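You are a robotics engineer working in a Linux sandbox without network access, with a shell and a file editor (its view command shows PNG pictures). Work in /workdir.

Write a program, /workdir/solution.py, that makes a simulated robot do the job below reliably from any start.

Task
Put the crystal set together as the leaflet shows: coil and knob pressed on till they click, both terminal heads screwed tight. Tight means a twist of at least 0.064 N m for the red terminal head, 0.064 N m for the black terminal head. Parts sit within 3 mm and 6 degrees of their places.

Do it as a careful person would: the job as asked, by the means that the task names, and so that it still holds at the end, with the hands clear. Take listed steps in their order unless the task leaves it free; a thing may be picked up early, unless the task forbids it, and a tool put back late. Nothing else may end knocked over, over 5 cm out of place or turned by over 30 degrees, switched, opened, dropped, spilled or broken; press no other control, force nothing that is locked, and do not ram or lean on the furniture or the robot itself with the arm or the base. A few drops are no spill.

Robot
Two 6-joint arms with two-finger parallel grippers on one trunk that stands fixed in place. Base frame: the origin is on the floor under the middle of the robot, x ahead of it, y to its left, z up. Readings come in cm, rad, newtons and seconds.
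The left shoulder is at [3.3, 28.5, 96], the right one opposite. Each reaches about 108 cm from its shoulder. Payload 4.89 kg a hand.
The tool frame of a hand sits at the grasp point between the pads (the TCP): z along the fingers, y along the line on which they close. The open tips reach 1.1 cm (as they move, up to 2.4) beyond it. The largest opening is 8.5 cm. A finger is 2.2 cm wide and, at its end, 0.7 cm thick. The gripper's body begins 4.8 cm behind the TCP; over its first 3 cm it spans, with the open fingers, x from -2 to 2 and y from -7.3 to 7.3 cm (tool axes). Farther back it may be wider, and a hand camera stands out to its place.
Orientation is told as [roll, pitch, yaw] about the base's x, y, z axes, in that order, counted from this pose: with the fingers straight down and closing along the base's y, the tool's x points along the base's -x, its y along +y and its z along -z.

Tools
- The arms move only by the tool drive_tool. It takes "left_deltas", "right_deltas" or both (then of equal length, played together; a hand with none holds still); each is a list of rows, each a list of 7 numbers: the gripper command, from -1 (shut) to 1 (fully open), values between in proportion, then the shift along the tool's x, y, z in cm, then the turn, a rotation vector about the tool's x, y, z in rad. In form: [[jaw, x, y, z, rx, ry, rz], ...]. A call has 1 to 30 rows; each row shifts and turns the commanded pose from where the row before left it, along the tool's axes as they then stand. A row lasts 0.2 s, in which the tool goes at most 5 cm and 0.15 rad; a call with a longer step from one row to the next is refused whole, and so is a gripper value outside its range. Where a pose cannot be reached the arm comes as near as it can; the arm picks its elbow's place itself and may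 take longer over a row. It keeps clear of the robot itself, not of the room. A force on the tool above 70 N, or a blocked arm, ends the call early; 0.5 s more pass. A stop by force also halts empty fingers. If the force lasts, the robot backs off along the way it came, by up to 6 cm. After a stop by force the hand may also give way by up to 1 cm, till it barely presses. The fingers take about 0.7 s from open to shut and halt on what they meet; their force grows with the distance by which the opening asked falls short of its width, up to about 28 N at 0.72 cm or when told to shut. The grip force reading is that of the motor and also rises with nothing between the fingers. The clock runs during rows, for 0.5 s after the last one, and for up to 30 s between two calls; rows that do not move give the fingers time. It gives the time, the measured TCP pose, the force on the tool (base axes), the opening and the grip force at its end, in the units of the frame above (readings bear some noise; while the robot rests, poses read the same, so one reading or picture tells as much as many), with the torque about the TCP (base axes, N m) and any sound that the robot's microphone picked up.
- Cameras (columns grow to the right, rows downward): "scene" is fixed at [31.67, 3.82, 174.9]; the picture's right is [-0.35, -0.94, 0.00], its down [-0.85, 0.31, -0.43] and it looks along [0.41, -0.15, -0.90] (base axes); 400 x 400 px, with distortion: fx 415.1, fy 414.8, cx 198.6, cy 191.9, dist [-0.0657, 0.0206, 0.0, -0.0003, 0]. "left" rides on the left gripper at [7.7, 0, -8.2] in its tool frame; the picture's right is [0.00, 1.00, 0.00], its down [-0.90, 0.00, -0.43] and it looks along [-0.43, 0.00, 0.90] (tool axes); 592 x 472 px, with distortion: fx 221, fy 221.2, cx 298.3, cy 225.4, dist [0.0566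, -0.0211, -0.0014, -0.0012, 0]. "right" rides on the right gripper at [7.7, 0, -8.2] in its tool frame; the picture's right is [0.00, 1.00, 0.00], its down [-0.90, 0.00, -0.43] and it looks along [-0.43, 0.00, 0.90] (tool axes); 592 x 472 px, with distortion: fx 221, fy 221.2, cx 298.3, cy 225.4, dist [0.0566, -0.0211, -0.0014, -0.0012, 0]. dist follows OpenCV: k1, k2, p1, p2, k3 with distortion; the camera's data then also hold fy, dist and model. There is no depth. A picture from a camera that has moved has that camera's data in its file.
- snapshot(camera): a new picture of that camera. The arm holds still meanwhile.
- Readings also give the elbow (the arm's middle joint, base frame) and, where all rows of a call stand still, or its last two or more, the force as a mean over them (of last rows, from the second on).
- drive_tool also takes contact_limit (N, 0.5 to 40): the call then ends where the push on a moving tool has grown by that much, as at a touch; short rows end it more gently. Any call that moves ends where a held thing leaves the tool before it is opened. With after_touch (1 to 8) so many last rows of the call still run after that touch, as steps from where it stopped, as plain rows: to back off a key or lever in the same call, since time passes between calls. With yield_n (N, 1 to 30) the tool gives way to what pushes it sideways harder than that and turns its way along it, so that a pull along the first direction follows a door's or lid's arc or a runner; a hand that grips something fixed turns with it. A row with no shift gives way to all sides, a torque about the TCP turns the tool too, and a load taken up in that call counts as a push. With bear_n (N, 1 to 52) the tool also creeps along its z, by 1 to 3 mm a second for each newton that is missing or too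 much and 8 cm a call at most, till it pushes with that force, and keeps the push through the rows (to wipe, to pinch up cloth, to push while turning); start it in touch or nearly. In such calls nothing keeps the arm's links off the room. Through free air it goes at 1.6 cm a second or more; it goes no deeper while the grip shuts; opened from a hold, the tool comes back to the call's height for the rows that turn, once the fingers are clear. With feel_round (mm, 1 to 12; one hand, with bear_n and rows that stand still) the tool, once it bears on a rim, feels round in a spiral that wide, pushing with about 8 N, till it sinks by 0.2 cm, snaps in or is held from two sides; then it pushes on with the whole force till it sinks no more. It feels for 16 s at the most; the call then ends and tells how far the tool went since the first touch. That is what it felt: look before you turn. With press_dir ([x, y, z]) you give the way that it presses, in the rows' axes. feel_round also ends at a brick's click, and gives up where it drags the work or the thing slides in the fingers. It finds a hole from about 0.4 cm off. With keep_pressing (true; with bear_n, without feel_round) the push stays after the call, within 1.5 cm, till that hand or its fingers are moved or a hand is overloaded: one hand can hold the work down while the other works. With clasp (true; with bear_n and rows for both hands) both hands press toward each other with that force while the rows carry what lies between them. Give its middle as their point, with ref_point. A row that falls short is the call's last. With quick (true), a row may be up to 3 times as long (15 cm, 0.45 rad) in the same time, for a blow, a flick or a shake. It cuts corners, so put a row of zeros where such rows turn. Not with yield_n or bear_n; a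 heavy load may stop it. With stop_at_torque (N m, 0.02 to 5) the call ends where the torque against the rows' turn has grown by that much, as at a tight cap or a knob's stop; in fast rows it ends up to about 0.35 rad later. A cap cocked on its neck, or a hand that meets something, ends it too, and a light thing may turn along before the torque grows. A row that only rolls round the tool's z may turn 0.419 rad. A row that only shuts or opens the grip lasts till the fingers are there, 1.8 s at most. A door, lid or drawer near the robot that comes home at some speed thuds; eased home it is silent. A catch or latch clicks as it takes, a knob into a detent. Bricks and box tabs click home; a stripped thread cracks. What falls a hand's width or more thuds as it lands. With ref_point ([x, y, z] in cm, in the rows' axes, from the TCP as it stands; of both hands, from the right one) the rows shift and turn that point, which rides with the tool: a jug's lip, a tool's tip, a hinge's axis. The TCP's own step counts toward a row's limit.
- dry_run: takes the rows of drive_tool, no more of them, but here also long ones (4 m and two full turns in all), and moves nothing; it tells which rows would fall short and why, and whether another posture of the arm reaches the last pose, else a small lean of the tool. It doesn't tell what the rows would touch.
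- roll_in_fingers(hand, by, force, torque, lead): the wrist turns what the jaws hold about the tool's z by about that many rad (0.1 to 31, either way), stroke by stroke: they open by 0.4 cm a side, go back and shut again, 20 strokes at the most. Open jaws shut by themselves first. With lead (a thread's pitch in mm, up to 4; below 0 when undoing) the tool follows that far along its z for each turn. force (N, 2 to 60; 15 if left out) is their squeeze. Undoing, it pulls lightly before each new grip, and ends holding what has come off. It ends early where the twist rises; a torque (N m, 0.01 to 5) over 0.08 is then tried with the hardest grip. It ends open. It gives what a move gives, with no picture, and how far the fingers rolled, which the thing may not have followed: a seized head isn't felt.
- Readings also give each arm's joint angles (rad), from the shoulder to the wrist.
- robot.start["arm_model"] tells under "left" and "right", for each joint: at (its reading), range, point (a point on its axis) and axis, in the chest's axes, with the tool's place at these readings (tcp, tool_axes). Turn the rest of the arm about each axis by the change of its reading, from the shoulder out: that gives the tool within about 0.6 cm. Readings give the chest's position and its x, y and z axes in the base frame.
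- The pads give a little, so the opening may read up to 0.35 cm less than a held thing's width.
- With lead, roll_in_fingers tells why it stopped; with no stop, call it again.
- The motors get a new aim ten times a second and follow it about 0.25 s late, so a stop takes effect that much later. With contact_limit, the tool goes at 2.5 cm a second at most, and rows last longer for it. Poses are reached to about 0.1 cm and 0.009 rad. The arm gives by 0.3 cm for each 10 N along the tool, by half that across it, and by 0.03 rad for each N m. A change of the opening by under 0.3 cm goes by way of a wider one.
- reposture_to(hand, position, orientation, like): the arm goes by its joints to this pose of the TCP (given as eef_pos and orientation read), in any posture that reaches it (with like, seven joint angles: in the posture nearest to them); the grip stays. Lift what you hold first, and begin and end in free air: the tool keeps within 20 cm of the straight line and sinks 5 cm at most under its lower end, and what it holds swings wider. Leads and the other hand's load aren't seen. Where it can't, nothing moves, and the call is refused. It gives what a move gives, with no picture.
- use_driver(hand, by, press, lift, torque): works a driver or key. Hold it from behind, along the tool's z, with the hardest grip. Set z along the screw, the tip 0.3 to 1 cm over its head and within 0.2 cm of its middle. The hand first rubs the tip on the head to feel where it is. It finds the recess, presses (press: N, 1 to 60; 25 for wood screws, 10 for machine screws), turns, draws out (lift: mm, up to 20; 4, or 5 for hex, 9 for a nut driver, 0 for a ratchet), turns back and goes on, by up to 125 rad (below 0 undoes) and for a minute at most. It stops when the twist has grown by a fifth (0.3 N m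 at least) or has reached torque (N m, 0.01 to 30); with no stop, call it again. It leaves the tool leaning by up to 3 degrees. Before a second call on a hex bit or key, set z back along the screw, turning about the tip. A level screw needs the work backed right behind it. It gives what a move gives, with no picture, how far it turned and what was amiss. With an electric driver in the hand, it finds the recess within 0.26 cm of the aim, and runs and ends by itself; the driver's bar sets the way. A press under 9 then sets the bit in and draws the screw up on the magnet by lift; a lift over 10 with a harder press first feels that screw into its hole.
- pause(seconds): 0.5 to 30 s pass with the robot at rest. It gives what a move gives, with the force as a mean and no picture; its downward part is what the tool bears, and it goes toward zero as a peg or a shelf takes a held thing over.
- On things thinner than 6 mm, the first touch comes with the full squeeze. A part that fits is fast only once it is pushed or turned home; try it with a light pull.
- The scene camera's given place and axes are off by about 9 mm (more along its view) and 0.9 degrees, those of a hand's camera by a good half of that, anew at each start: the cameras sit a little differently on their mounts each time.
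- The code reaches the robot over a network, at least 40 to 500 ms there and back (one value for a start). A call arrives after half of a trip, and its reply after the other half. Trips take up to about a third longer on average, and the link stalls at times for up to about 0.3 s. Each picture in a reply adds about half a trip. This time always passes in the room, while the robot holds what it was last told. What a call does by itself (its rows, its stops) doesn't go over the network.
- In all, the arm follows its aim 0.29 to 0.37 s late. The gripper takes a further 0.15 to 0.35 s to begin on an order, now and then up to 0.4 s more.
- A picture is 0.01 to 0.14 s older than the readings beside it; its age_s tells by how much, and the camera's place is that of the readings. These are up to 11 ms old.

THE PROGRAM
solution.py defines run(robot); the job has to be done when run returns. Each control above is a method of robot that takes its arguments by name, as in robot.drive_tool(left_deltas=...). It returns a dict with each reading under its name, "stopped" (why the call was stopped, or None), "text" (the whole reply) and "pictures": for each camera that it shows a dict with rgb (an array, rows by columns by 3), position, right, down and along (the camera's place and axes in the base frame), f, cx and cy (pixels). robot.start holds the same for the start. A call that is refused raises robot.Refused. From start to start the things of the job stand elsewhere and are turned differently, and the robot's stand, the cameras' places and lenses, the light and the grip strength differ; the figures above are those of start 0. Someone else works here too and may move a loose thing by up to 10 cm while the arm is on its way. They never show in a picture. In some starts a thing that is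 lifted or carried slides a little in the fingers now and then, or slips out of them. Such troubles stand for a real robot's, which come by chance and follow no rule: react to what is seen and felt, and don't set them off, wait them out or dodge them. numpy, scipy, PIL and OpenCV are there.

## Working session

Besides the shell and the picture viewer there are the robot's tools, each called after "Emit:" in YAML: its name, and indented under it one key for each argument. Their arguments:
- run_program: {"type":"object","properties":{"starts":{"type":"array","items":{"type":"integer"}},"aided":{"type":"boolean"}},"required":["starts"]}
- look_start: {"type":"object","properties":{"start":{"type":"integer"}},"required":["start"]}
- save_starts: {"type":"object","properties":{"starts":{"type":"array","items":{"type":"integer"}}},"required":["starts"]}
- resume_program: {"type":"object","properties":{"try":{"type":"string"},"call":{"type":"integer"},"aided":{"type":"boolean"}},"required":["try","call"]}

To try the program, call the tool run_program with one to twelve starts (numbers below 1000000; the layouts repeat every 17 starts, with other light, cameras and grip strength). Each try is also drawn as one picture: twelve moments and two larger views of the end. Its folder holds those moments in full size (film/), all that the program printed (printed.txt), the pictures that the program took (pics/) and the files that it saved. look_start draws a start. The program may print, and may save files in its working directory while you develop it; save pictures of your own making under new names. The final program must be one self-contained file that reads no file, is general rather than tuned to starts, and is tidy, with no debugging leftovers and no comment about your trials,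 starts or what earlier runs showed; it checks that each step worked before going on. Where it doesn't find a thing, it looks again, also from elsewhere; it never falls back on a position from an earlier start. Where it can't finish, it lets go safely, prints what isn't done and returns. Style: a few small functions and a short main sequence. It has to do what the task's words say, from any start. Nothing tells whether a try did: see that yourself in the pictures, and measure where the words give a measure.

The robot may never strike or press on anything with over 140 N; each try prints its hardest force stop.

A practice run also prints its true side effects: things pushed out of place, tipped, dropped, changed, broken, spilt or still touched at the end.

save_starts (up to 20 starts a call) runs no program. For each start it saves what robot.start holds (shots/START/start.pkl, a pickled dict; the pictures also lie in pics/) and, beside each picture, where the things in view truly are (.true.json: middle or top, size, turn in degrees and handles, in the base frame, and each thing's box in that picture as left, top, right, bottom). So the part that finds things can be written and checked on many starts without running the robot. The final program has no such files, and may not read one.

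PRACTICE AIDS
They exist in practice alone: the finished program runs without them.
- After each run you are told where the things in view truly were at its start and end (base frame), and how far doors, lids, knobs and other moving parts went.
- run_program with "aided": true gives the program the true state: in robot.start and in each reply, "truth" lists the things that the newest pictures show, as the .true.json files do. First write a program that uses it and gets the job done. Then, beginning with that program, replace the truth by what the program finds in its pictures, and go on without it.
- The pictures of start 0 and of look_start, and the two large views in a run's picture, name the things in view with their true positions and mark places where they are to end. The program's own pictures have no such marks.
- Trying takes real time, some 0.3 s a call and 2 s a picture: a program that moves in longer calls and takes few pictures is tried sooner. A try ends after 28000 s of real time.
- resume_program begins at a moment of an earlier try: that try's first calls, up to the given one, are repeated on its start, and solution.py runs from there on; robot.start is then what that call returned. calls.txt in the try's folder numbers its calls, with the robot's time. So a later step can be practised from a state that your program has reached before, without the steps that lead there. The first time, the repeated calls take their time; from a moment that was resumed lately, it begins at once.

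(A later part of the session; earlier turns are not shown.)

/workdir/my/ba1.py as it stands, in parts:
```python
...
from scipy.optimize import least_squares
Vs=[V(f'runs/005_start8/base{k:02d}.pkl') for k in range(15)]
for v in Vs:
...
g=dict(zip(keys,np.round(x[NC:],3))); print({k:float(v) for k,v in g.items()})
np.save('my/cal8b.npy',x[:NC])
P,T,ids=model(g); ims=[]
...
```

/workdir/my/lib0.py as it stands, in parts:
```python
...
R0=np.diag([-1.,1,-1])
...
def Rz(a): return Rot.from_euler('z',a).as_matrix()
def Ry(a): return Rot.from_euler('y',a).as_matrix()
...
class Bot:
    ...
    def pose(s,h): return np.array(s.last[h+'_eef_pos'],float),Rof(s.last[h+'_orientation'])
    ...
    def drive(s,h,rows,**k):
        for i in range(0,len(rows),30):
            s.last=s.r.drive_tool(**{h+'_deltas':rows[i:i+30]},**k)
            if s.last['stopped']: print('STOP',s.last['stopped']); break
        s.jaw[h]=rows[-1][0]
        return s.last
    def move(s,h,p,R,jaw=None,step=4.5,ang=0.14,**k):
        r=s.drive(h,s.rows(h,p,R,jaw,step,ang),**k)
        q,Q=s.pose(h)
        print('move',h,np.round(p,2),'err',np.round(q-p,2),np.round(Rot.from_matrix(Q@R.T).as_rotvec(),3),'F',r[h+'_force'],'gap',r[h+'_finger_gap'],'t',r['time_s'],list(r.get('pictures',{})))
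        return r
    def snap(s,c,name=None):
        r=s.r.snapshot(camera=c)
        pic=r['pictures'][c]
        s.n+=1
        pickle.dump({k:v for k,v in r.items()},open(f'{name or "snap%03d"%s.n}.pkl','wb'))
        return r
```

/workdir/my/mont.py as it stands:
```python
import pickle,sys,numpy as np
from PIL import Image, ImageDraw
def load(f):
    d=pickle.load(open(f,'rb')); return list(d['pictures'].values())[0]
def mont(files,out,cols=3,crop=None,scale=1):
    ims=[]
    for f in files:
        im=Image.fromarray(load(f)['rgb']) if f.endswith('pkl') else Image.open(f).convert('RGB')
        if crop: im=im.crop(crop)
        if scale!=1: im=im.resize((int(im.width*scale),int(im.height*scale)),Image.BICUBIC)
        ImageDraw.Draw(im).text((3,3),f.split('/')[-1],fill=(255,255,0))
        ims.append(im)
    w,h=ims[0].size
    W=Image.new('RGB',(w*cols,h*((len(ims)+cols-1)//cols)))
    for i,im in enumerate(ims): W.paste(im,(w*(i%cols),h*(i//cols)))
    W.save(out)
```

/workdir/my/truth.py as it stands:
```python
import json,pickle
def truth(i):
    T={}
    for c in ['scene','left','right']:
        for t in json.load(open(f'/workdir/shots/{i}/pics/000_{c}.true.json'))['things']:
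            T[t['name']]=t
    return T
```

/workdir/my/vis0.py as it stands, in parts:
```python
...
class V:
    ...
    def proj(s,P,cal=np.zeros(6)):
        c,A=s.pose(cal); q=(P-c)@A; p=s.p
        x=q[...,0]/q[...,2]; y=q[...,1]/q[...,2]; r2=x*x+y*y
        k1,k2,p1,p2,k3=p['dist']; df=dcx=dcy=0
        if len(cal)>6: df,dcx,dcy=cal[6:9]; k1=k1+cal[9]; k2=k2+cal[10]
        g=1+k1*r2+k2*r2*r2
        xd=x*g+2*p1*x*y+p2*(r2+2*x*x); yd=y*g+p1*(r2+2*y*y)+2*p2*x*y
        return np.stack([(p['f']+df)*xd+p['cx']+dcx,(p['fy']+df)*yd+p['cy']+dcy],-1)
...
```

View /workdir/my/v.png

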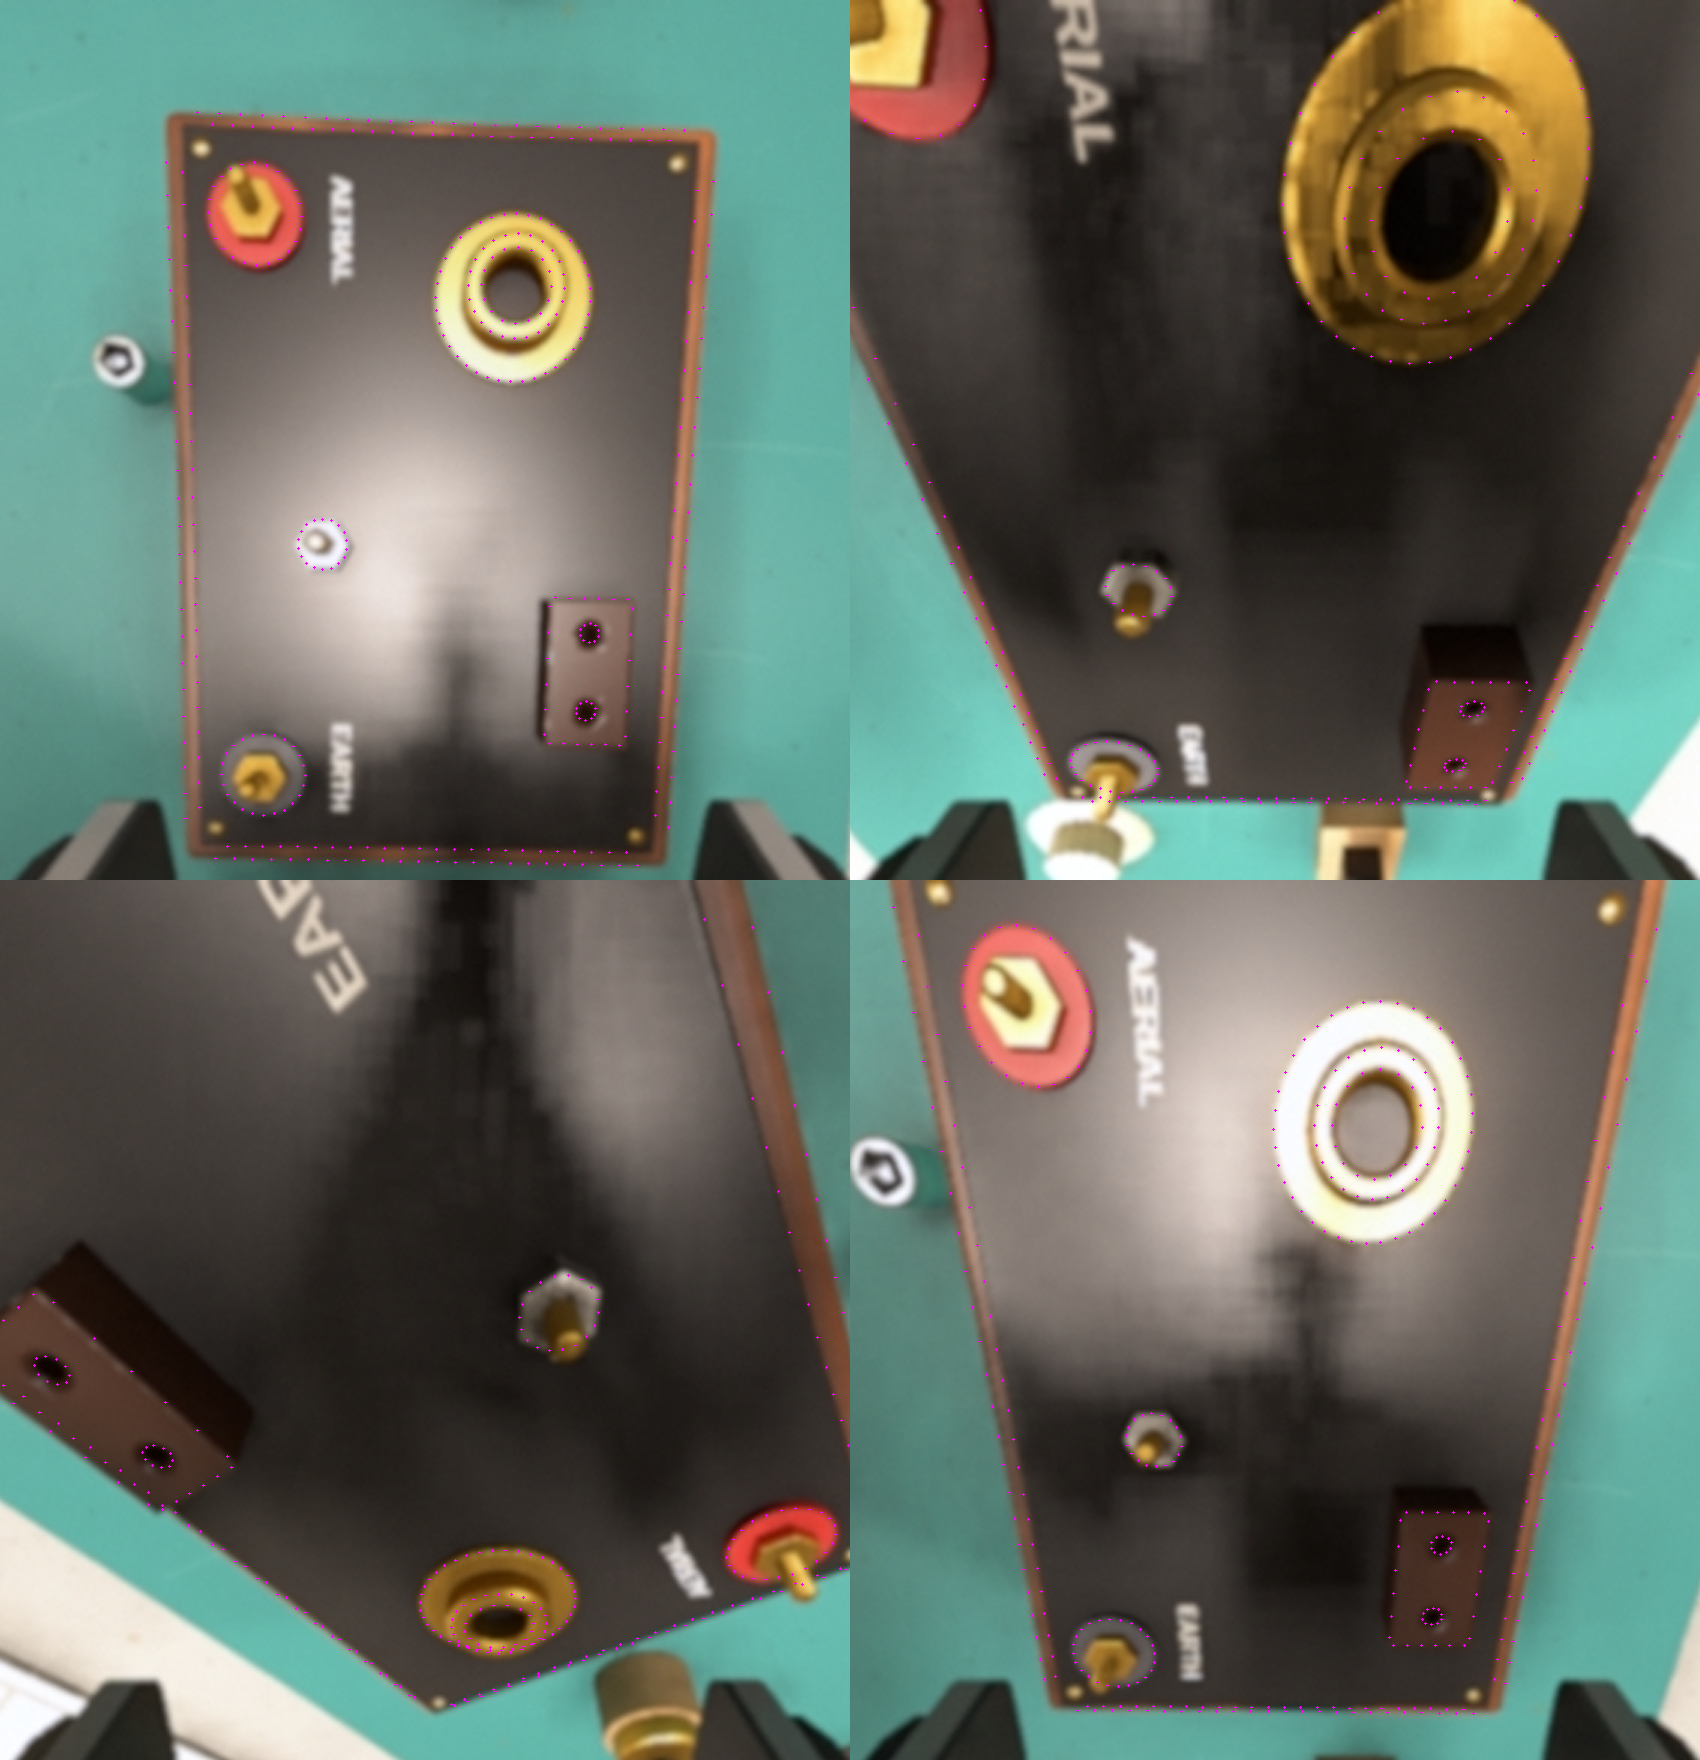

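```bash
cd /workdir; cat > my/reach.py <<'EOF'
import sys; sys.path.insert(0,'my')
from truth import *
import numpy as np
from scipy.spatial.transform import Rotation as Rot
d=pickle.load(open('shots/0/start.pkl','rb'))
for h in ['left','right']:
    m=d['arm_model'][h]; P=np.array(m['point']); A=np.array(m['axis']); q=m['at']
    # back to zero
    tcp=np.array(m['tcp']); ax=np.array(m['tool_axes']).T
    for j in [6,5,4,3,1,0]:
        R=Rot.from_rotvec(-A[j]*q[j]).as_matrix()
        P[j+1:]=(P[j+1:]-P[j])@R.T+P[j]; A[j+1:]=A[j+1:]@R.T; tcp=R@(tcp-P[j])+P[j]; ax=R@ax
    print(h,'\n',P.round(2),'\n',A.round(3),tcp.round(2),'\n',ax.round(3))
def lean(p,z):
    out=[]
    for s in (42,-42):
        r=np.sqrt((p[0]-6)**2+(p[1]-s)**2-13.3**2)
        for t in range(0,70):
            a=np.radians(t)
            w=np.array([r-24.2*np.sin(a)-10*np.cos(a), z+24.2*np.cos(a)-10*np.sin(a)-96])
            if np.linalg.norm(w)<81.7-0.7: break
        out.append(t)
    return out
for i in range(17):
    T=truth(i); b=T['crystal set']; R=Rot.from_euler('z',b['yaw'],degrees=True).as_matrix()[:2,:2]
    s=f'{i:2d} '
    for n,l in dict(red=(-6.8,-4.4),blk=(6.8,-4.4),knob=(.8,-2.8),seat=(-5.2,1.8),sock=(3.8,3.8)).items():
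        s+=f'{n} {lean(R@l+b["centre"][:2],84)} '
    s+=' | '
    for n in ['red terminal head','black terminal head','cream skirted knob','crystal cup','glass tube','whisker cap','green ring coil']:
        s+=f'{n[:5]} {lean(T[n]["centre"],80)} '
    print(s)
EOF
python3 my/reach.py
```

```text
left 
 [[ 6.   42.    0.  ]
 [ 6.   28.2   0.  ]
 [ 6.   28.2   0.  ]
 [ 6.01 41.3  42.5 ]
 [ 6.01 41.3  81.7 ]
 [ 6.01 28.6  81.7 ]
 [16.01 18.6  81.7 ]] 
 [[ 0.  0. -1.]
 [-0.  1.  0.]
 [ 0.  0.  0.]
 [-0.  1.  0.]
 [ 0. -1.  0.]
 [ 1.  0. -0.]
 [-0.  1. -0.]] [16.01  4.4  81.69] 
 [[-1.  0.  0.]
 [-0. -0. -1.]
 [-0. -1.  0.]]
right 
 [[  6.   -42.     0.  ]
 [  6.   -28.2    0.  ]
 [  6.   -28.2    0.  ]
 [  6.   -41.3   42.51]
 [  6.   -41.3   81.7 ]
 [  6.   -28.6   81.7 ]
 [ 16.01 -18.61  81.7 ]] 
 [[ 0.  0.  1.]
 [ 0.  1.  0.]
 [ 0.  0.  0.]
 [ 0.  1. -0.]
 [-0. -1.  0.]
 [-1.  0.  0.]
 [ 0.  1. -0.]] [16.01 -4.41 81.7 ] 
 [[-1.  0.  0.]
 [ 0.  0.  1.]
 [ 0.  1. -0.]]
 0 red [0, 0] blk [0, 8] knob [0, 0] seat [0, 0] sock [0, 1]  | red t [0, 0] black [0, 0] cream [15, 0] cryst [0, 0] glass [0, 0] whisk [0, 0] green [27, 3] 
 1 red [8, 40] blk [0, 36] knob [0, 31] seat [0, 19] sock [0, 12]  | red t [0, 0] black [0, 0] cream [0, 0] cryst [0, 0] glass [0, 0] whisk [0, 4] green [24, 23] 
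 2 red [0, 0] blk [0, 0] knob [0, 0] seat [0, 0] sock [0, 0]  | red t [0, 0] black [20, 8] cream [10, 0] cryst [0, 0] glass [0, 0] whisk [0, 0] green [13, 0] 
 3 red [0, 0] blk [0, 0] knob [0, 0] seat [0, 5] sock [0, 0]  | red t [0, 0] black [0, 0] cream [0, 0] cryst [0, 0] glass [0, 0] whisk [0, 0] green [7, 6] 
 4 red [11, 2] blk [0, 3] knob [0, 0] seat [0, 0] sock [0, 0]  | red t [0, 0] black [0, 0] cream [11, 0] cryst [0, 0] glass [0, 0] whisk [0, 0] green [26, 0] 
 5 red [18, 34] blk [0, 41] knob [2, 31] seat [5, 16] sock [0, 13]  | red t [1, 0] black [13, 0] cream [0, 0] cryst [0, 0] glass [0, 0] whisk [0, 4] green [42, 29] 
 6 red [0, 22] blk [0, 12] knob [0, 12] seat [0, 6] sock [0, 0]  | red t [0, 0] black [0, 0] cream [6, 0] cryst [0, 0] glass [0, 0] whisk [0, 0] green [19, 10] 
 7 red [0, 0] blk [15, 35] knob [3, 17] seat [0, 4] sock [0, 28]  | red t [40, 0] black [0, 31] cream [0, 0] cryst [0, 0] glass [0, 0] whisk [0, 4] green [42, 29] 
 8 red [0, 0] blk [0, 0] knob [0, 0] seat [0, 0] sock [0, 0]  | red t [0, 0] black [0, 0] cream [22, 0] cryst [0, 0] glass [0, 0] whisk [0, 0] green [27, 4] 
 9 red [0, 0] blk [0, 7] knob [0, 0] seat [0, 0] sock [0, 0]  | red t [0, 0] black [25, 12] cream [5, 0] cryst [0, 0] glass [0, 0] whisk [0, 0] green [26, 0] 
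10 red [51, 0] blk [8, 0] knob [20, 0] seat [32, 0] sock [7, 0]  | red t [0, 0] black [69, 0] cream [0, 0] cryst [0, 0] glass [13, 0] whisk [0, 0] green [69, 0] 
11 red [0, 2] blk [0, 0] knob [0, 0] seat [0, 0] sock [0, 0]  | red t [0, 0] black [0, 0] cream [69, 15] cryst [0, 0] glass [1, 0] whisk [0, 0] green [44, 1] 
12 red [0, 0] blk [0, 0] knob [0, 0] seat [0, 0] sock [0, 0]  | red t [0, 0] black [0, 5] cream [0, 0] cryst [0, 0] glass [0, 0] whisk [0, 0] green [15, 0] 
13 red [0, 2] blk [0, 25] knob [0, 11] seat [0, 0] sock [0, 5]  | red t [0, 0] black [0, 0] cream [0, 0] cryst [0, 0] glass [0, 0] whisk [0, 0] green [7, 6] 
14 red [16, 20] blk [4, 43] knob [5, 26] seat [1, 8] sock [0, 15]  | red t [0, 8] black [0, 0] cream [37, 0] cryst [17, 0] glass [0, 0] whisk [0, 1] green [37, 22] 
15 red [0, 32] blk [0, 0] knob [0, 12] seat [0, 31] sock [0, 9]  | red t [1, 3] black [0, 0] cream [0, 0] cryst [0, 0] glass [0, 18] whisk [0, 4] green [11, 18] 
16 red [0, 0] blk [0, 0] knob [0, 0] seat [0, 0] sock [2, 0]  | red t [69, 0] black [21, 13] cream [32, 0] cryst [0, 0] glass [0, 0] whisk [0, 0] green [47, 1] 
```

```bash
cd /workdir; cat > my/e3.py <<'EOF'
def jaw(g): return g/8.5*2-1
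def run(robot):
    b=Bot(robot)
    T={t['name']:t for t in robot.start['truth']}
    b.move('left',[55,30,105],R0)
    h='right'
    for n,zt,w,yaw in [('crystal cup',78.4,1.4,45),('glass tube',79.6,3.1,0),('whisker cap',80.2,3.2,0),('green ring coil',82.5,1.6,-46),('cream skirted knob',78.0,2.8,0),('red terminal head',77.8,1.9,-70)]:
        c=np.array(T[n]['centre']); R=Rz(np.radians(yaw))@R0
        if 'coil' in n: R=Rz(np.radians(yaw))@Ry(-.3)@R0; c=c-R[:,2]*1.2
        nm=n.replace(' ','_')
        b.move(h,[c[0],c[1],90],R,jaw(w+2))
        b.move(h,[c[0],c[1],zt+3],R)
        b.move(h,[c[0],c[1],zt],R,contact_limit=8)
        r=b.drive(h,[[-1,0,0,0,0,0,0]]); print(n,r[h+'_finger_gap'],r[h+'_grasp_force'],r[h+'_force'])
        b.snap(h,nm+'_grip')
        p,Q=b.pose(h)
        b.move(h,p+[0,0,8],Q,step=1.5)
        r=robot.pause(seconds=1); print('weight',r[h+'_force'])
        b.snap(h,nm+'_lift')
        b.move(h,[55,-5,105],Rz(np.radians(90))@R0)
        b.move(h,[55,-2,105],Rz(np.radians(90))@Ry(np.radians(-90))@R0)
        b.move('left',[55+7,3,104.5],R0)
        b.snap('left',nm+'_side')
        b.move(h,[55,0,103],Rz(np.radians(90))@Ry(np.radians(-125))@R0)
        b.snap('left',nm+'_under')
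        b.move('left',[55,30,105],R0)
        b.move(h,[55,-5,105],Rz(np.radians(90))@R0)
        b.move(h,p+[0,0,10],Q)
        b.move(h,p+[0,0,3.5],Q)
        b.move(h,p+[0,0,0],Q,contact_limit=5)
        b.drive(h,[[jaw(w+2),0,0,0,0,0,0]])
        b.move(h,[c[0],c[1],92],R)
EOF
cat my/lib0.py my/e3.py > solution.py
```

```text
(no output)
```

Emit:
run_program:
  starts: [8]
  aided: true

```text
start 8: the program ran to its end; ended at 219 s after 127 calls; force stops 0; side effects: none; picture: runs/006_start8/film.png
truly, at the start (base frame, cm): crystal set middle [79.1, 0.4, 78.3], turned -46.0 degrees; crystal cup middle [69.5, -2.8, 76.3], turned -178.0 degrees; glass tube middle [56.0, 6.0, 77.1], turned 21.0 degrees; whisker cap middle [68.3, 14.4, 78.0], turned -46.0 degrees; green ring coil middle [93.4, -10.1, 79.8], turned -46.0 degrees; cream skirted knob middle [85.8, -18.4, 76.1], turned -91.0 degrees; red terminal head middle [63.5, 15.4, 75.9], turned -113.0 degrees; black terminal head middle [59.0, -11.0, 74.8], turned 80.0 degrees; blue t-shirt middle [48.4, 32.6, 78.8]; yellow duster middle [70.0, 47.9, 75.8]; wash basket middle [47.4, 30.4, 76.5], turned -135.0 degrees; crystal set leaflet middle [99.4, 26.1, 87.3], turned -43.0 degrees
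truly, at the end (base frame, cm): crystal set middle [79.1, 0.4, 78.3], turned -46.0 degrees; crystal cup middle [60.6, -0.6, 76.3], turned -171.0 degrees; glass tube middle [55.9, 6.2, 77.1], turned 25.0 degrees; whisker cap middle [68.3, 14.3, 78.0], turned -46.0 degrees; green ring coil middle [93.4, -10.0, 79.8], turned -46.0 degrees; cream skirted knob middle [85.7, -18.2, 76.1], turned -98.0 degrees; red terminal head middle [63.6, 15.5, 75.9], turned -114.0 degrees; black terminal head middle [59.0, -11.0, 74.8], turned 80.0 degrees; blue t-shirt middle [48.4, 32.6, 78.8]; wash basket middle [47.4, 30.4, 76.5], turned -135.0 degrees; teal job board middle [77.6, -1.0, 75.8], turned -46.0 degrees; yellow duster middle [70.0, 47.9, 75.8]; crystal set leaflet middle [99.4, 26.1, 87.3], turned -43.0 degrees
  ] F [-0.2, -0.2, -0.8] gap 8.51 t 164.8 []
move right [ 55   0 103] err [-0.05 -2.01  2.06] [-0.638  0.007 -0.002] F [-0.5, -1.1, -0.3] gap 2.99 t 165.9 []
move left [ 55  30 105] err [ 0.25  0.11 -0.08] [0. 0. 0.] F [0.0, -0.9, 0.1] gap 8.51 t 169.2 []
move right [ 55  -5 105] err [-0.04  2.99  0.03] [ 1.527 -0.002 -0.007] F [-0.5, -0.5, -0.3] gap 2.99 t 170.2 []
move right [ 85.72 -18.31  87.97] err [0.11 0.26 0.08] [0.004 0.    0.006] F [-0.3, -0.2, -0.1] gap 2.95 t 173.9 []
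move right [ 85.72 -18.31  81.47] err [ 0.03 -0.07  0.01] [-0.005 -0.003 -0.003] F [0.6, 0.6, -0.7] gap 2.95 t 175.1 []
move right [ 85.72 -18.31  77.97] err [0.01 0.07 0.  ] [0.002 0.    0.006] F [0.2, 0.3, 1.5] gap 2.95 t 177.3 []
move right [ 85.8 -18.4  92. ] err [-0.01 -0.1  -0.03] [-0.003  0.004  0.   ] F [-0.6, 0.7, 0.4] gap 4.73 t 180.4 []
move right [63.5 15.4 90. ] err [-0.01  0.04 -0.02] [0.    0.002 0.001] F [0.3, -0.2, -1.0] gap 3.91 t 183.2 []
move right [63.5 15.4 80.8] err [ 0.12 -0.14 -0.01] [-0.001  0.002  0.001] F [-0.6, -0.7, 0.5] gap 3.91 t 184.6 []
move right [63.5 15.4 77.8] err [-0.02  0.17  0.  ] [ 0.001 -0.007 -0.   ] F [-0.2, 0.6, -0.3] gap 3.91 t 186.6 []
red terminal head 1.86 23.8 [-0.5, -0.3, 0.0]
move right [63.49 15.56 85.82] err [-0.04  0.03  0.11] [0. 0. 0.] F [-0.2, -0.5, -1.0] gap 1.86 t 190.3 []
weight [-0.2, 0.5, -0.3]
move right [ 55  -5 105] err [-0.07 -0.03  0.07] [ 0.002  0.003 -0.005] F [-0.3, -0.7, -0.1] gap 1.86 t 196.9 []
move right [ 55  -2 105] err [ 0.03 -0.11 -0.1 ] [-0.042 -0.001 -0.002] F [-0.3, 0.2, 0.8] gap 1.86 t 200.2 []
move left [ 62.    3.  104.5] err [-0.4  -0.22 -0.23] [ 0.003  0.002 -0.   ] F [0.4, 0.2, -0.6] gap 8.51 t 202.4 []
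move right [ 55   0 103] err [ 0.01 -2.06  1.82] [-0.639  0.001 -0.001] F [-0.1, -1.4, -0.4] gap 1.86 t 203.6 []
move left [ 55  30 105] err [0.13 0.19 0.24] [-0.004 -0.002 -0.   ] F [0.4, -0.1, -0.3] gap 8.51 t 206.0 []
move right [ 55  -5 105] err [ 0.02  2.91 -0.18] [1.531e+00 1.000e-03 1.000e-03] F [-1.1, -0.4, -0.3] gap 1.86 t 207.7 []
move right [63.49 15.56 87.82] err [-0.12 -0.04  0.01] [ 0.002  0.001 -0.   ] F [0.5, 0.2, 0.5] gap 1.86 t 212.7 []
move right [63.49 15.56 81.32] err [ 0.01 -0.17  0.02] [ 0.001 -0.002 -0.   ] F [-0.6, 0.3, 0.5] gap 1.86 t 213.9 []
move right [63.49 15.56 77.82] err [0.1  0.11 0.05] [ 0.001 -0.002  0.002] F [-0.3, -0.3, 1.2] gap 1.86 t 216.1 []
move right [63.5 15.4 92. ] err [ 0.06  0.13 -0.08] [-0.002  0.002  0.002] F [0.5, 0.3, -0.3] gap 3.88 t 219.3 []
```

```bash
cd /workdir; D=$(ls -d runs/*/ | tail -1); echo $D; grep -vE "^move" $D/printed.txt; head -24 $D/printed.txt; python3 -c "
import sys,glob; sys.path.insert(0,'my')
from mont import *
d='$D'
N=['crystal_cup','glass_tube','whisker_cap','green_ring_coil','cream_skirted_knob','red_terminal_head']
mont([d+n+'_lift.pkl' for n in N],'my/v.png',3,(178,150,418,390),2.4)
mont([d+n+s+'.pkl' for s in ['_side','_under'] for n in N],'my/v2.png',4,(100,0,460,300),1.3)
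"
```

```text
runs/006_start8/
crystal cup 0.03 19.5 [0.2, 0.6, -0.7]
weight [0.0, -0.3, 0.0]
glass tube 3.09 24.0 [-0.1, 0.2, 0.5]
weight [-0.6, 1.1, -0.1]
STOP stopped in row 1 (right hand): the force on the tool changed by as much as was asked; the commanded pose now lies on the row's line, as far along as the tool got
whisker cap 3.19 23.5 [-0.1, -0.1, -0.2]
weight [-0.2, 0.2, -0.6]
green ring coil 1.35 23.3 [0.7, 0.2, 0.6]
weight [0.8, -0.2, 0.7]
cream skirted knob 2.99 23.7 [0.6, -0.3, 0.5]
weight [-0.1, 0.4, -0.4]
red terminal head 1.86 23.8 [-0.5, -0.3, 0.0]
weight [-0.2, 0.5, -0.3]
move left [ 55  30 105] err [ 0.    0.   -0.01] [0. 0. 0.] F [-0.5, 0.2, -0.1] gap 8.51 t 2.0 []
move right [69.5 -2.8 90. ] err [0.01 0.01 0.14] [-0.006  0.004  0.002] F [1.0, -0.4, -0.7] gap 3.42 t 4.4 []
move right [69.5 -2.8 81.4] err [ 0.07 -0.08 -0.06] [ 0.007 -0.003  0.002] F [-0.6, -0.2, -0.4] gap 3.42 t 5.5 []
move right [69.5 -2.8 78.4] err [ 0.01  0.04 -0.13] [-0.001 -0.006  0.002] F [0.6, -0.3, -0.4] gap 3.42 t 7.5 []
crystal cup 0.03 19.5 [0.2, 0.6, -0.7]
move right [69.51 -2.76 86.27] err [-0.07  0.1   0.09] [0. 0. 0.] F [0.5, 0.8, 0.4] gap 0.03 t 11.2 []
weight [0.0, -0.3, 0.0]
move right [ 55  -5 105] err [0.09 0.02 0.08] [ 0.     0.004 -0.004] F [0.4, -0.4, -0.2] gap 0.03 t 15.0 []
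move right [ 55  -2 105] err [ 0.02 -0.15 -0.01] [-0.044  0.004  0.   ] F [0.7, -0.2, -0.8] gap 0.03 t 18.5 []
move left [ 62.    3.  104.5] err [0.   0.13 0.24] [0. 0. 0.] F [-0.2, -0.4, -0.5] gap 8.51 t 21.5 []
move right [ 55   0 103] err [ 0.04 -2.07  1.87] [-0.636 -0.001 -0.   ] F [-0.3, 0.5, 0.8] gap 0.03 t 23.0 []
move left [ 55  30 105] err [ 0.14 -0.3  -0.04] [0. 0. 0.] F [-0.3, -0.3, 0.3] gap 8.51 t 26.3 []
move right [ 55  -5 105] err [ 0.    2.92 -0.05] [ 1.534e+00 -1.000e-03  6.000e-03] F [0.2, -0.3, -0.7] gap 0.03 t 27.3 []
move right [69.51 -2.76 88.27] err [-0.16 -0.09 -0.03] [-0.004  0.004 -0.003] F [-0.1, 0.5, -0.2] gap 0.03 t 30.7 []
move right [69.51 -2.76 81.77] err [0.11 0.08 0.06] [-0.004  0.004 -0.002] F [0.1, 0.1, 0.5] gap 0.03 t 31.8 []
move right [69.51 -2.76 78.27] err [-0.16 -0.03 -0.18] [ 0.006 -0.004 -0.002] F [0.1, -0.5, 0.1] gap 0.03 t 34.0 []
move right [69.5 -2.8 92. ] err [-0.06 -0.2  -0.08] [-0.005 -0.002 -0.001] F [-0.6, 0.2, -0.6] gap 3.38 t 37.1 []
move right [56.  6. 90.] err [-0.06  0.21  0.28] [-0.002  0.002  0.006] F [0.2, 0.2, 0.1] gap 5.06 t 39.1 []
move right [56.   6.  82.6] err [ 0.05 -0.2  -0.02] [0.004 0.    0.   ] F [0.7, -0.5, -0.1] gap 5.06 t 40.3 []
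move right [56.   6.  79.6] err [ 0.08  0.15 -0.02] [ 0.005 -0.002  0.   ] F [0.3, -0.1, -0.2] gap 5.06 t 42.3 []
glass tube 3.09 24.0 [-0.1, 0.2, 0.5]
move right [56.08  6.15 87.58] err [-0.05 -0.01 -0.16] [0. 0. 0.] F [0.2, 0.7, 1.0] gap 3.09 t 46.0 []
weight [-0.6, 1.1, -0.1]
move right [ 55  -5 105] err [0.09 0.13 0.06] [ 0.     0.002 -0.004] F [-0.6, 0.2, -0.5] gap 3.06 t 51.1 []
```

View /workdir/my/v.png

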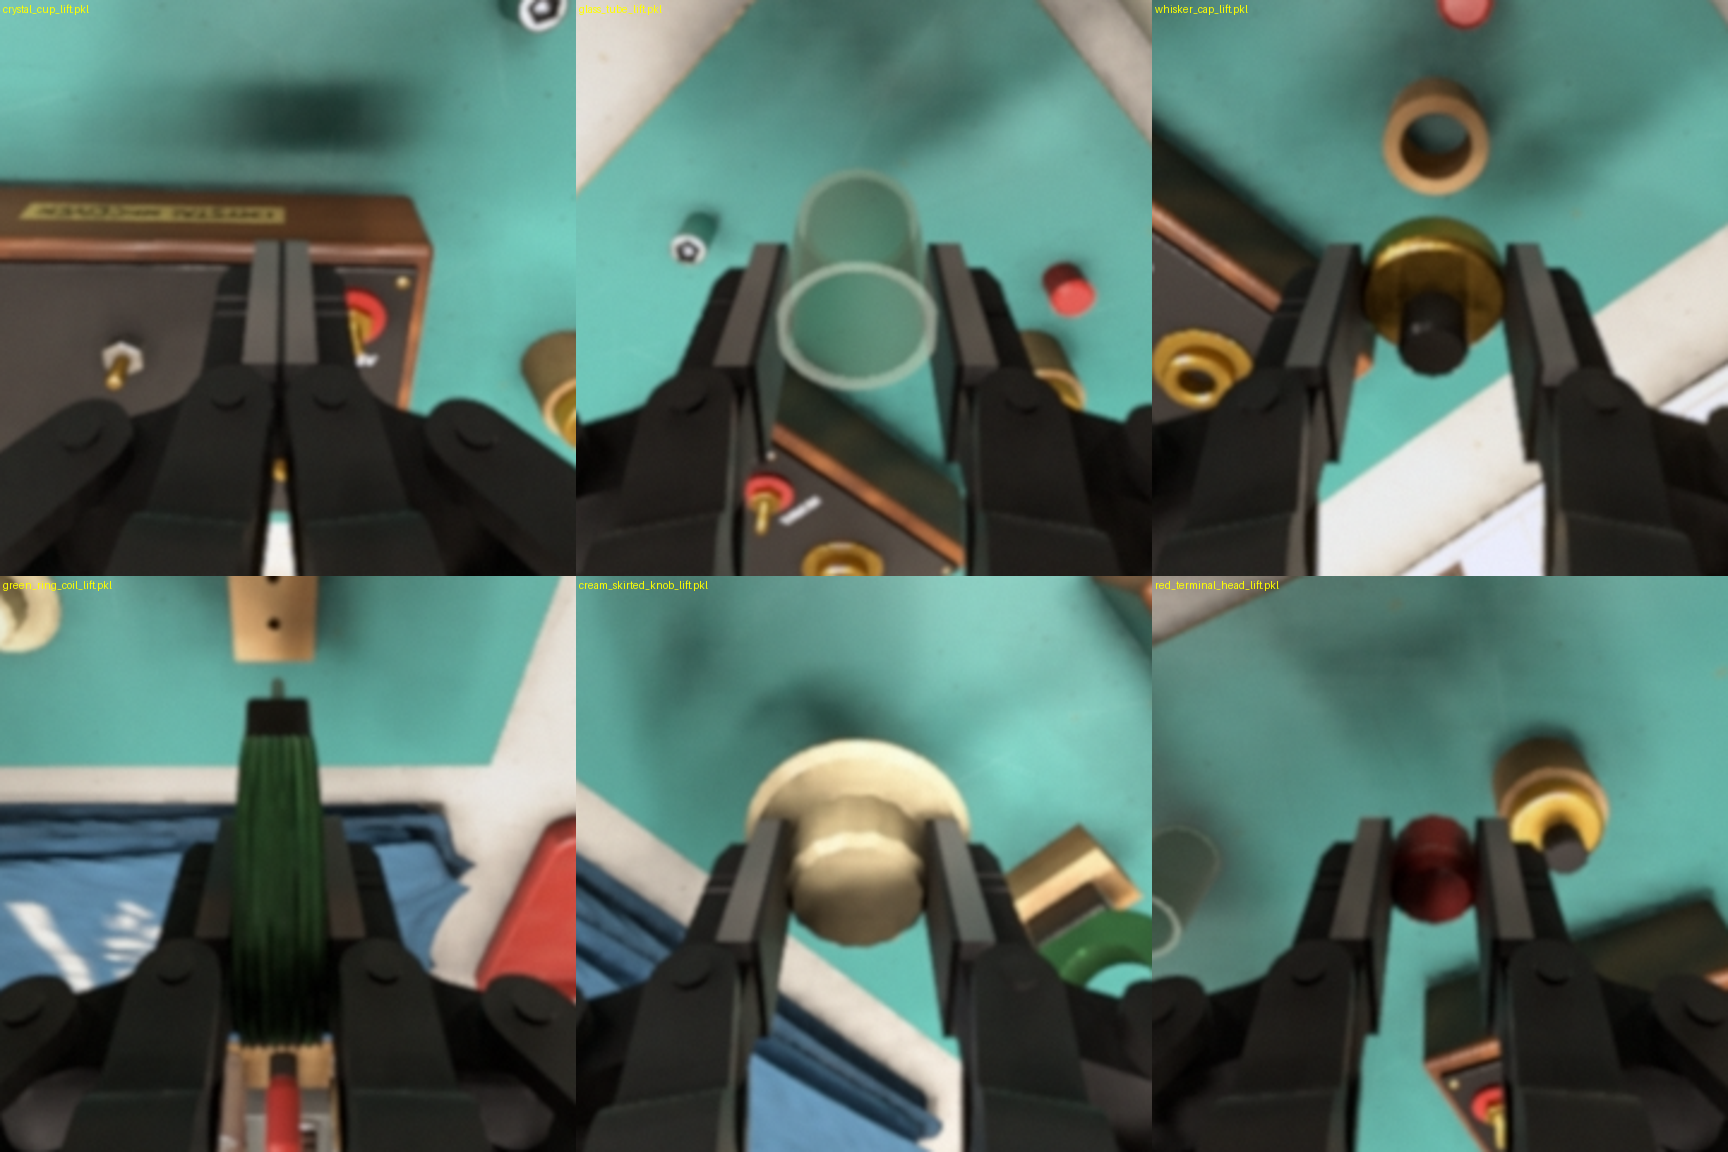

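View /workdir/my/v2.png

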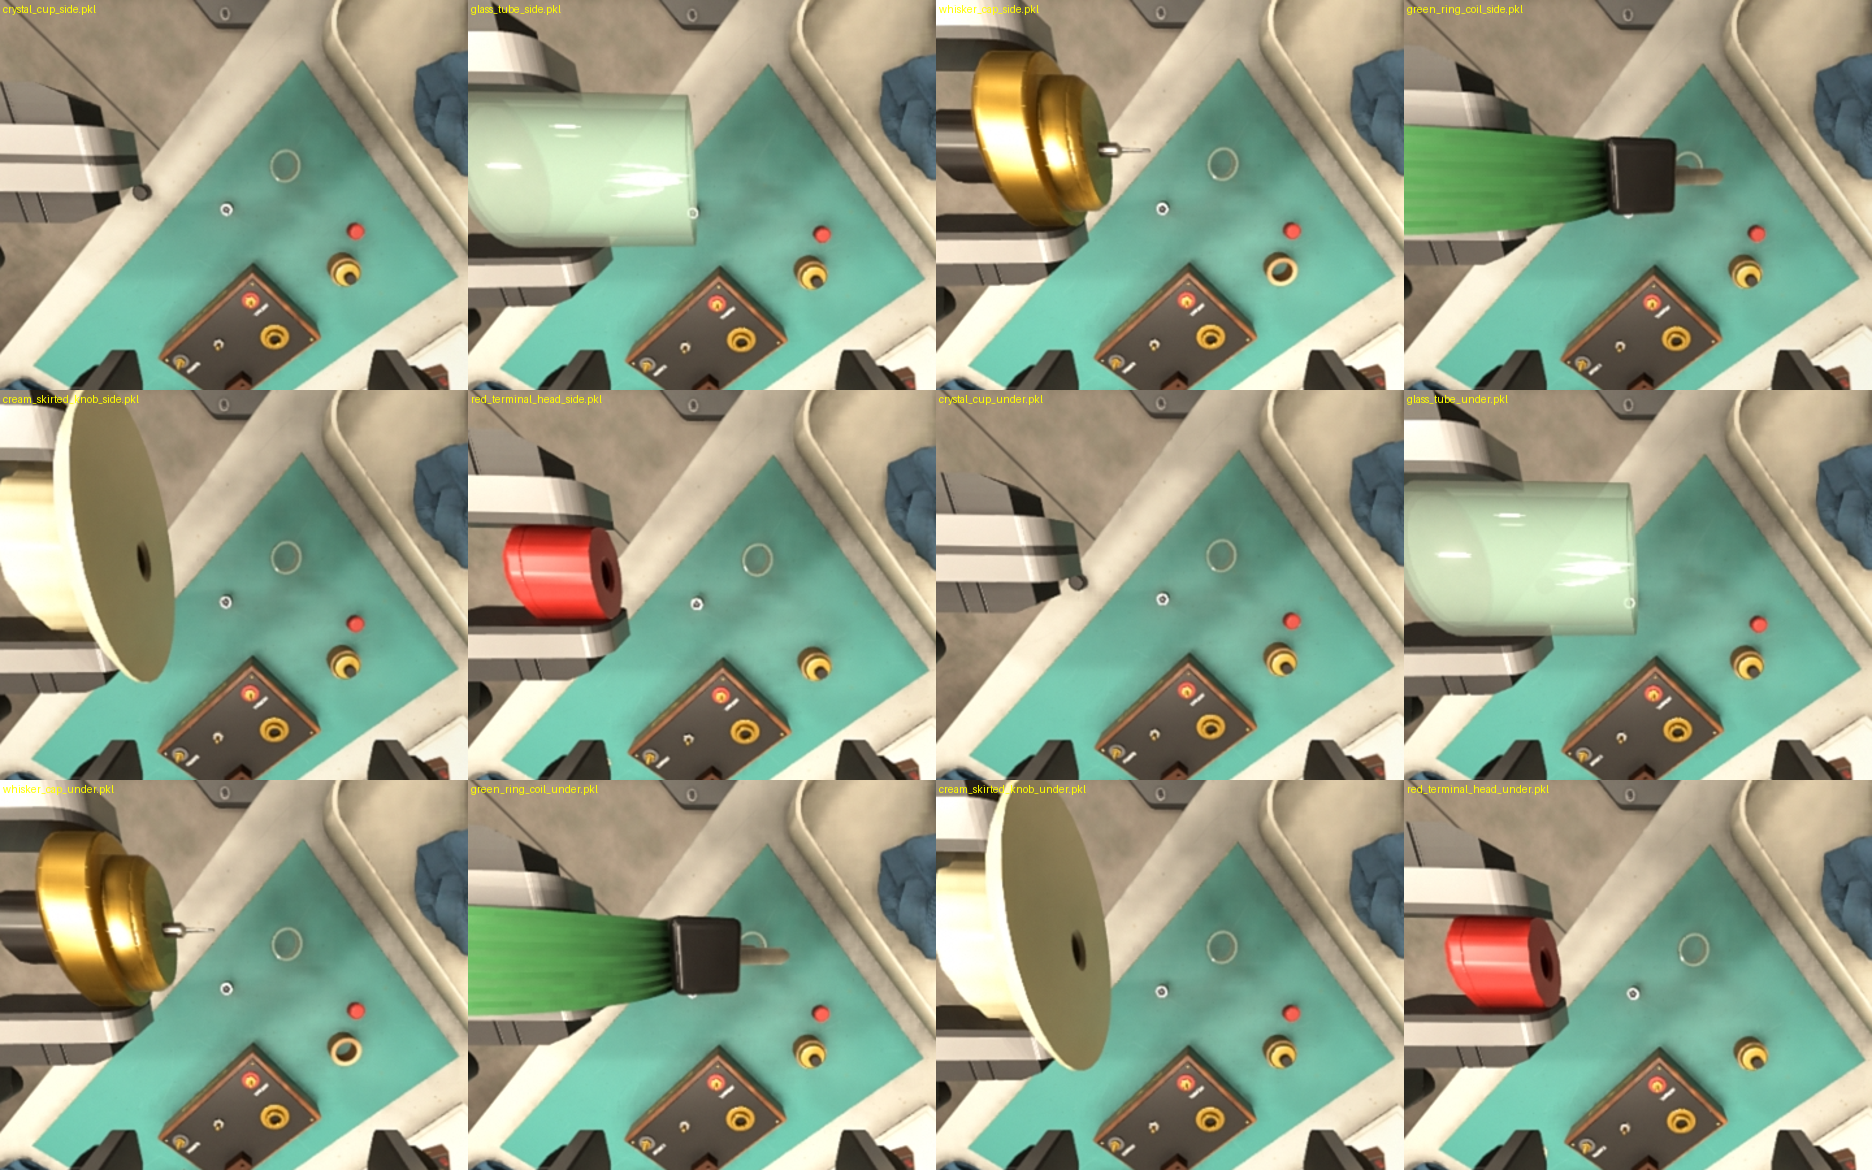

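```bash
cd /workdir; cat > my/m1.py <<'EOF'
import sys; sys.path.insert(0,'my')
from vis0 import *
cal=np.load('my/cal8b.npy')
def elev(v,c,z0,z1,half,res,cal):
    # image of the vertical plane through c that faces the camera
    d=np.array(c)-v.pos[:2]; d/=np.linalg.norm(d); r=np.array([d[1],-d[0],0])
    S,Z=np.meshgrid(np.arange(-half,half,res),np.arange(z1,z0,-res))
    P=S[...,None]*r+[c[0],c[1],0]; P[...,2]=Z
    uv=v.proj(P,cal).astype(np.float32); im=cv2.remap(v.rgb,uv[...,0],uv[...,1],cv2.INTER_CUBIC)
    for z in np.arange(np.ceil(z0*2)/2,z1,.5):
        y=int((z1-z)/res); cv2.line(im,(0,y),(25,y),(255,255,0)); cv2.putText(im,f'{z:.1f}',(27,y+4),0,.4,(255,255,0))
        cv2.line(im,(int(half/res)-3,y),(int(half/res)+3,y),(255,0,255))
    for s in np.arange(-2,2.1,.5): cv2.line(im,(int((s+half)/res),0),(int((s+half)/res),12),(255,255,0))
    return im
if __name__=='__main__':
    R=Rz(np.radians(-45.55))[:2,:2]; B=np.array([79.1,.47])
    ims=[]
    for k,l in [(13,(-6.8,-4.4)),(4,(6.8,-4.4)),(7,(6.8,-4.4)),(4,(.8,-2.8)),(10,(.8,-2.8)),(13,(-5.2,1.8))]:
        ims.append(elev(V(f'runs/005_start8/base{k:02d}.pkl'),B+R@l,78.5,83,1.5,.01,cal))
    top=np.hstack(ims)
    ims=[]
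    for n,c in [('crystal_cup',(69.5,-2.8)),('red_terminal_head',(63.5,15.4)),('whisker_cap',(68.3,14.4)),('cream_skirted_knob',(85.8,-18.4))]:
        ims.append(elev(V(f'runs/005_start8/{n}-40.pkl'),c,74,82,2.7,.012,cal))
    cv2.imwrite('my/v.png',np.vstack([top,np.hstack(ims)[:,:1800]])[...,::-1])
EOF
python3 my/m1.py
cat > my/e4.py <<'EOF'
def jaw(g): return g/8.5*2-1
B=np.array([79.10,.47,0]); YB=np.radians(-45.55)
def W(l,z): return B+Rz(YB)@[l[0],l[1],z]
def show(tag,r,h='right'):
    t=[l for l in r['text'].split('\n') if not l.startswith(('left_','right_','chest','time_s')) ]
    print(tag,r['time_s'],r[h+'_eef_pos'],r[h+'_orientation'],'F',r[h+'_force'],'T',r[h+'_wrist_torque'],'gap',r[h+'_finger_gap'],r[h+'_grasp_force'],t,[k for k in r if not k.startswith(('left_','right_','chest','time_s','text','stopped'))])
def fine(b,h,p,R):
    for i in range(3):
        b.move(h,p,R)
def pick(b,h,n,zt,w,R):
    for i in range(2):
        T={t['name']:t for t in b.r.snapshot(camera='scene')['truth']}
        c=np.array(T[n]['centre'])
        b.move(h,[c[0],c[1],90],R,jaw(w+2))
    if 'coil' in n: c=c-R[:,2]*1.2
    b.move(h,[c[0],c[1],zt+3],R)
    b.move(h,[c[0],c[1],zt],R,step=1)
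    r=b.drive(h,[[-1,0,0,0,0,0,0]]); show('grip',r)
    p,Q=b.pose(h)
    b.move(h,p+[0,0,10],Q,step=2)
    off=Q.T@(np.array([T[n]['centre'][0],T[n]['centre'][1],T[n]['foot_top_z'][0]])-p); off[1]=0
    print('off',off)
    return off
def run(robot):
    b=Bot(robot)
    b.move('left',[45,40,105],R0)
    h='right'
    R=Rz(np.radians(-70))@R0
    off=pick(b,h,'red terminal head',77.8,1.9,R)
    R=Rz(np.radians(0))@R0
    b.move(h,W((-6.8,-4.4),85)-R@off,R)
    fine(b,h,W((-6.8,-4.4),83)-R@off,R)
    b.snap(h,'above')
    r=b.drive(h,[[-1,0,0,.2,0,0,0]]*15,contact_limit=2); show('down',r)
    b.snap(h,'touch')
    r=b.drive(h,[[-1,0,0,0,0,0,0]]*3,bear_n=5); show('bear',r)
    for i in range(4):
        r=b.last=robot.roll_in_fingers(hand=h,by=6.28,lead=1.0,torque=0.08); show('roll',r)
        r=b.snap(h,f'roll{i}'); print([t for t in r['truth'] if 'red' in t['name'] or 'set'==t['name'][-3:]])
EOF
cat my/lib0.py my/e4.py > solution.py
```

```text
(no output)
```

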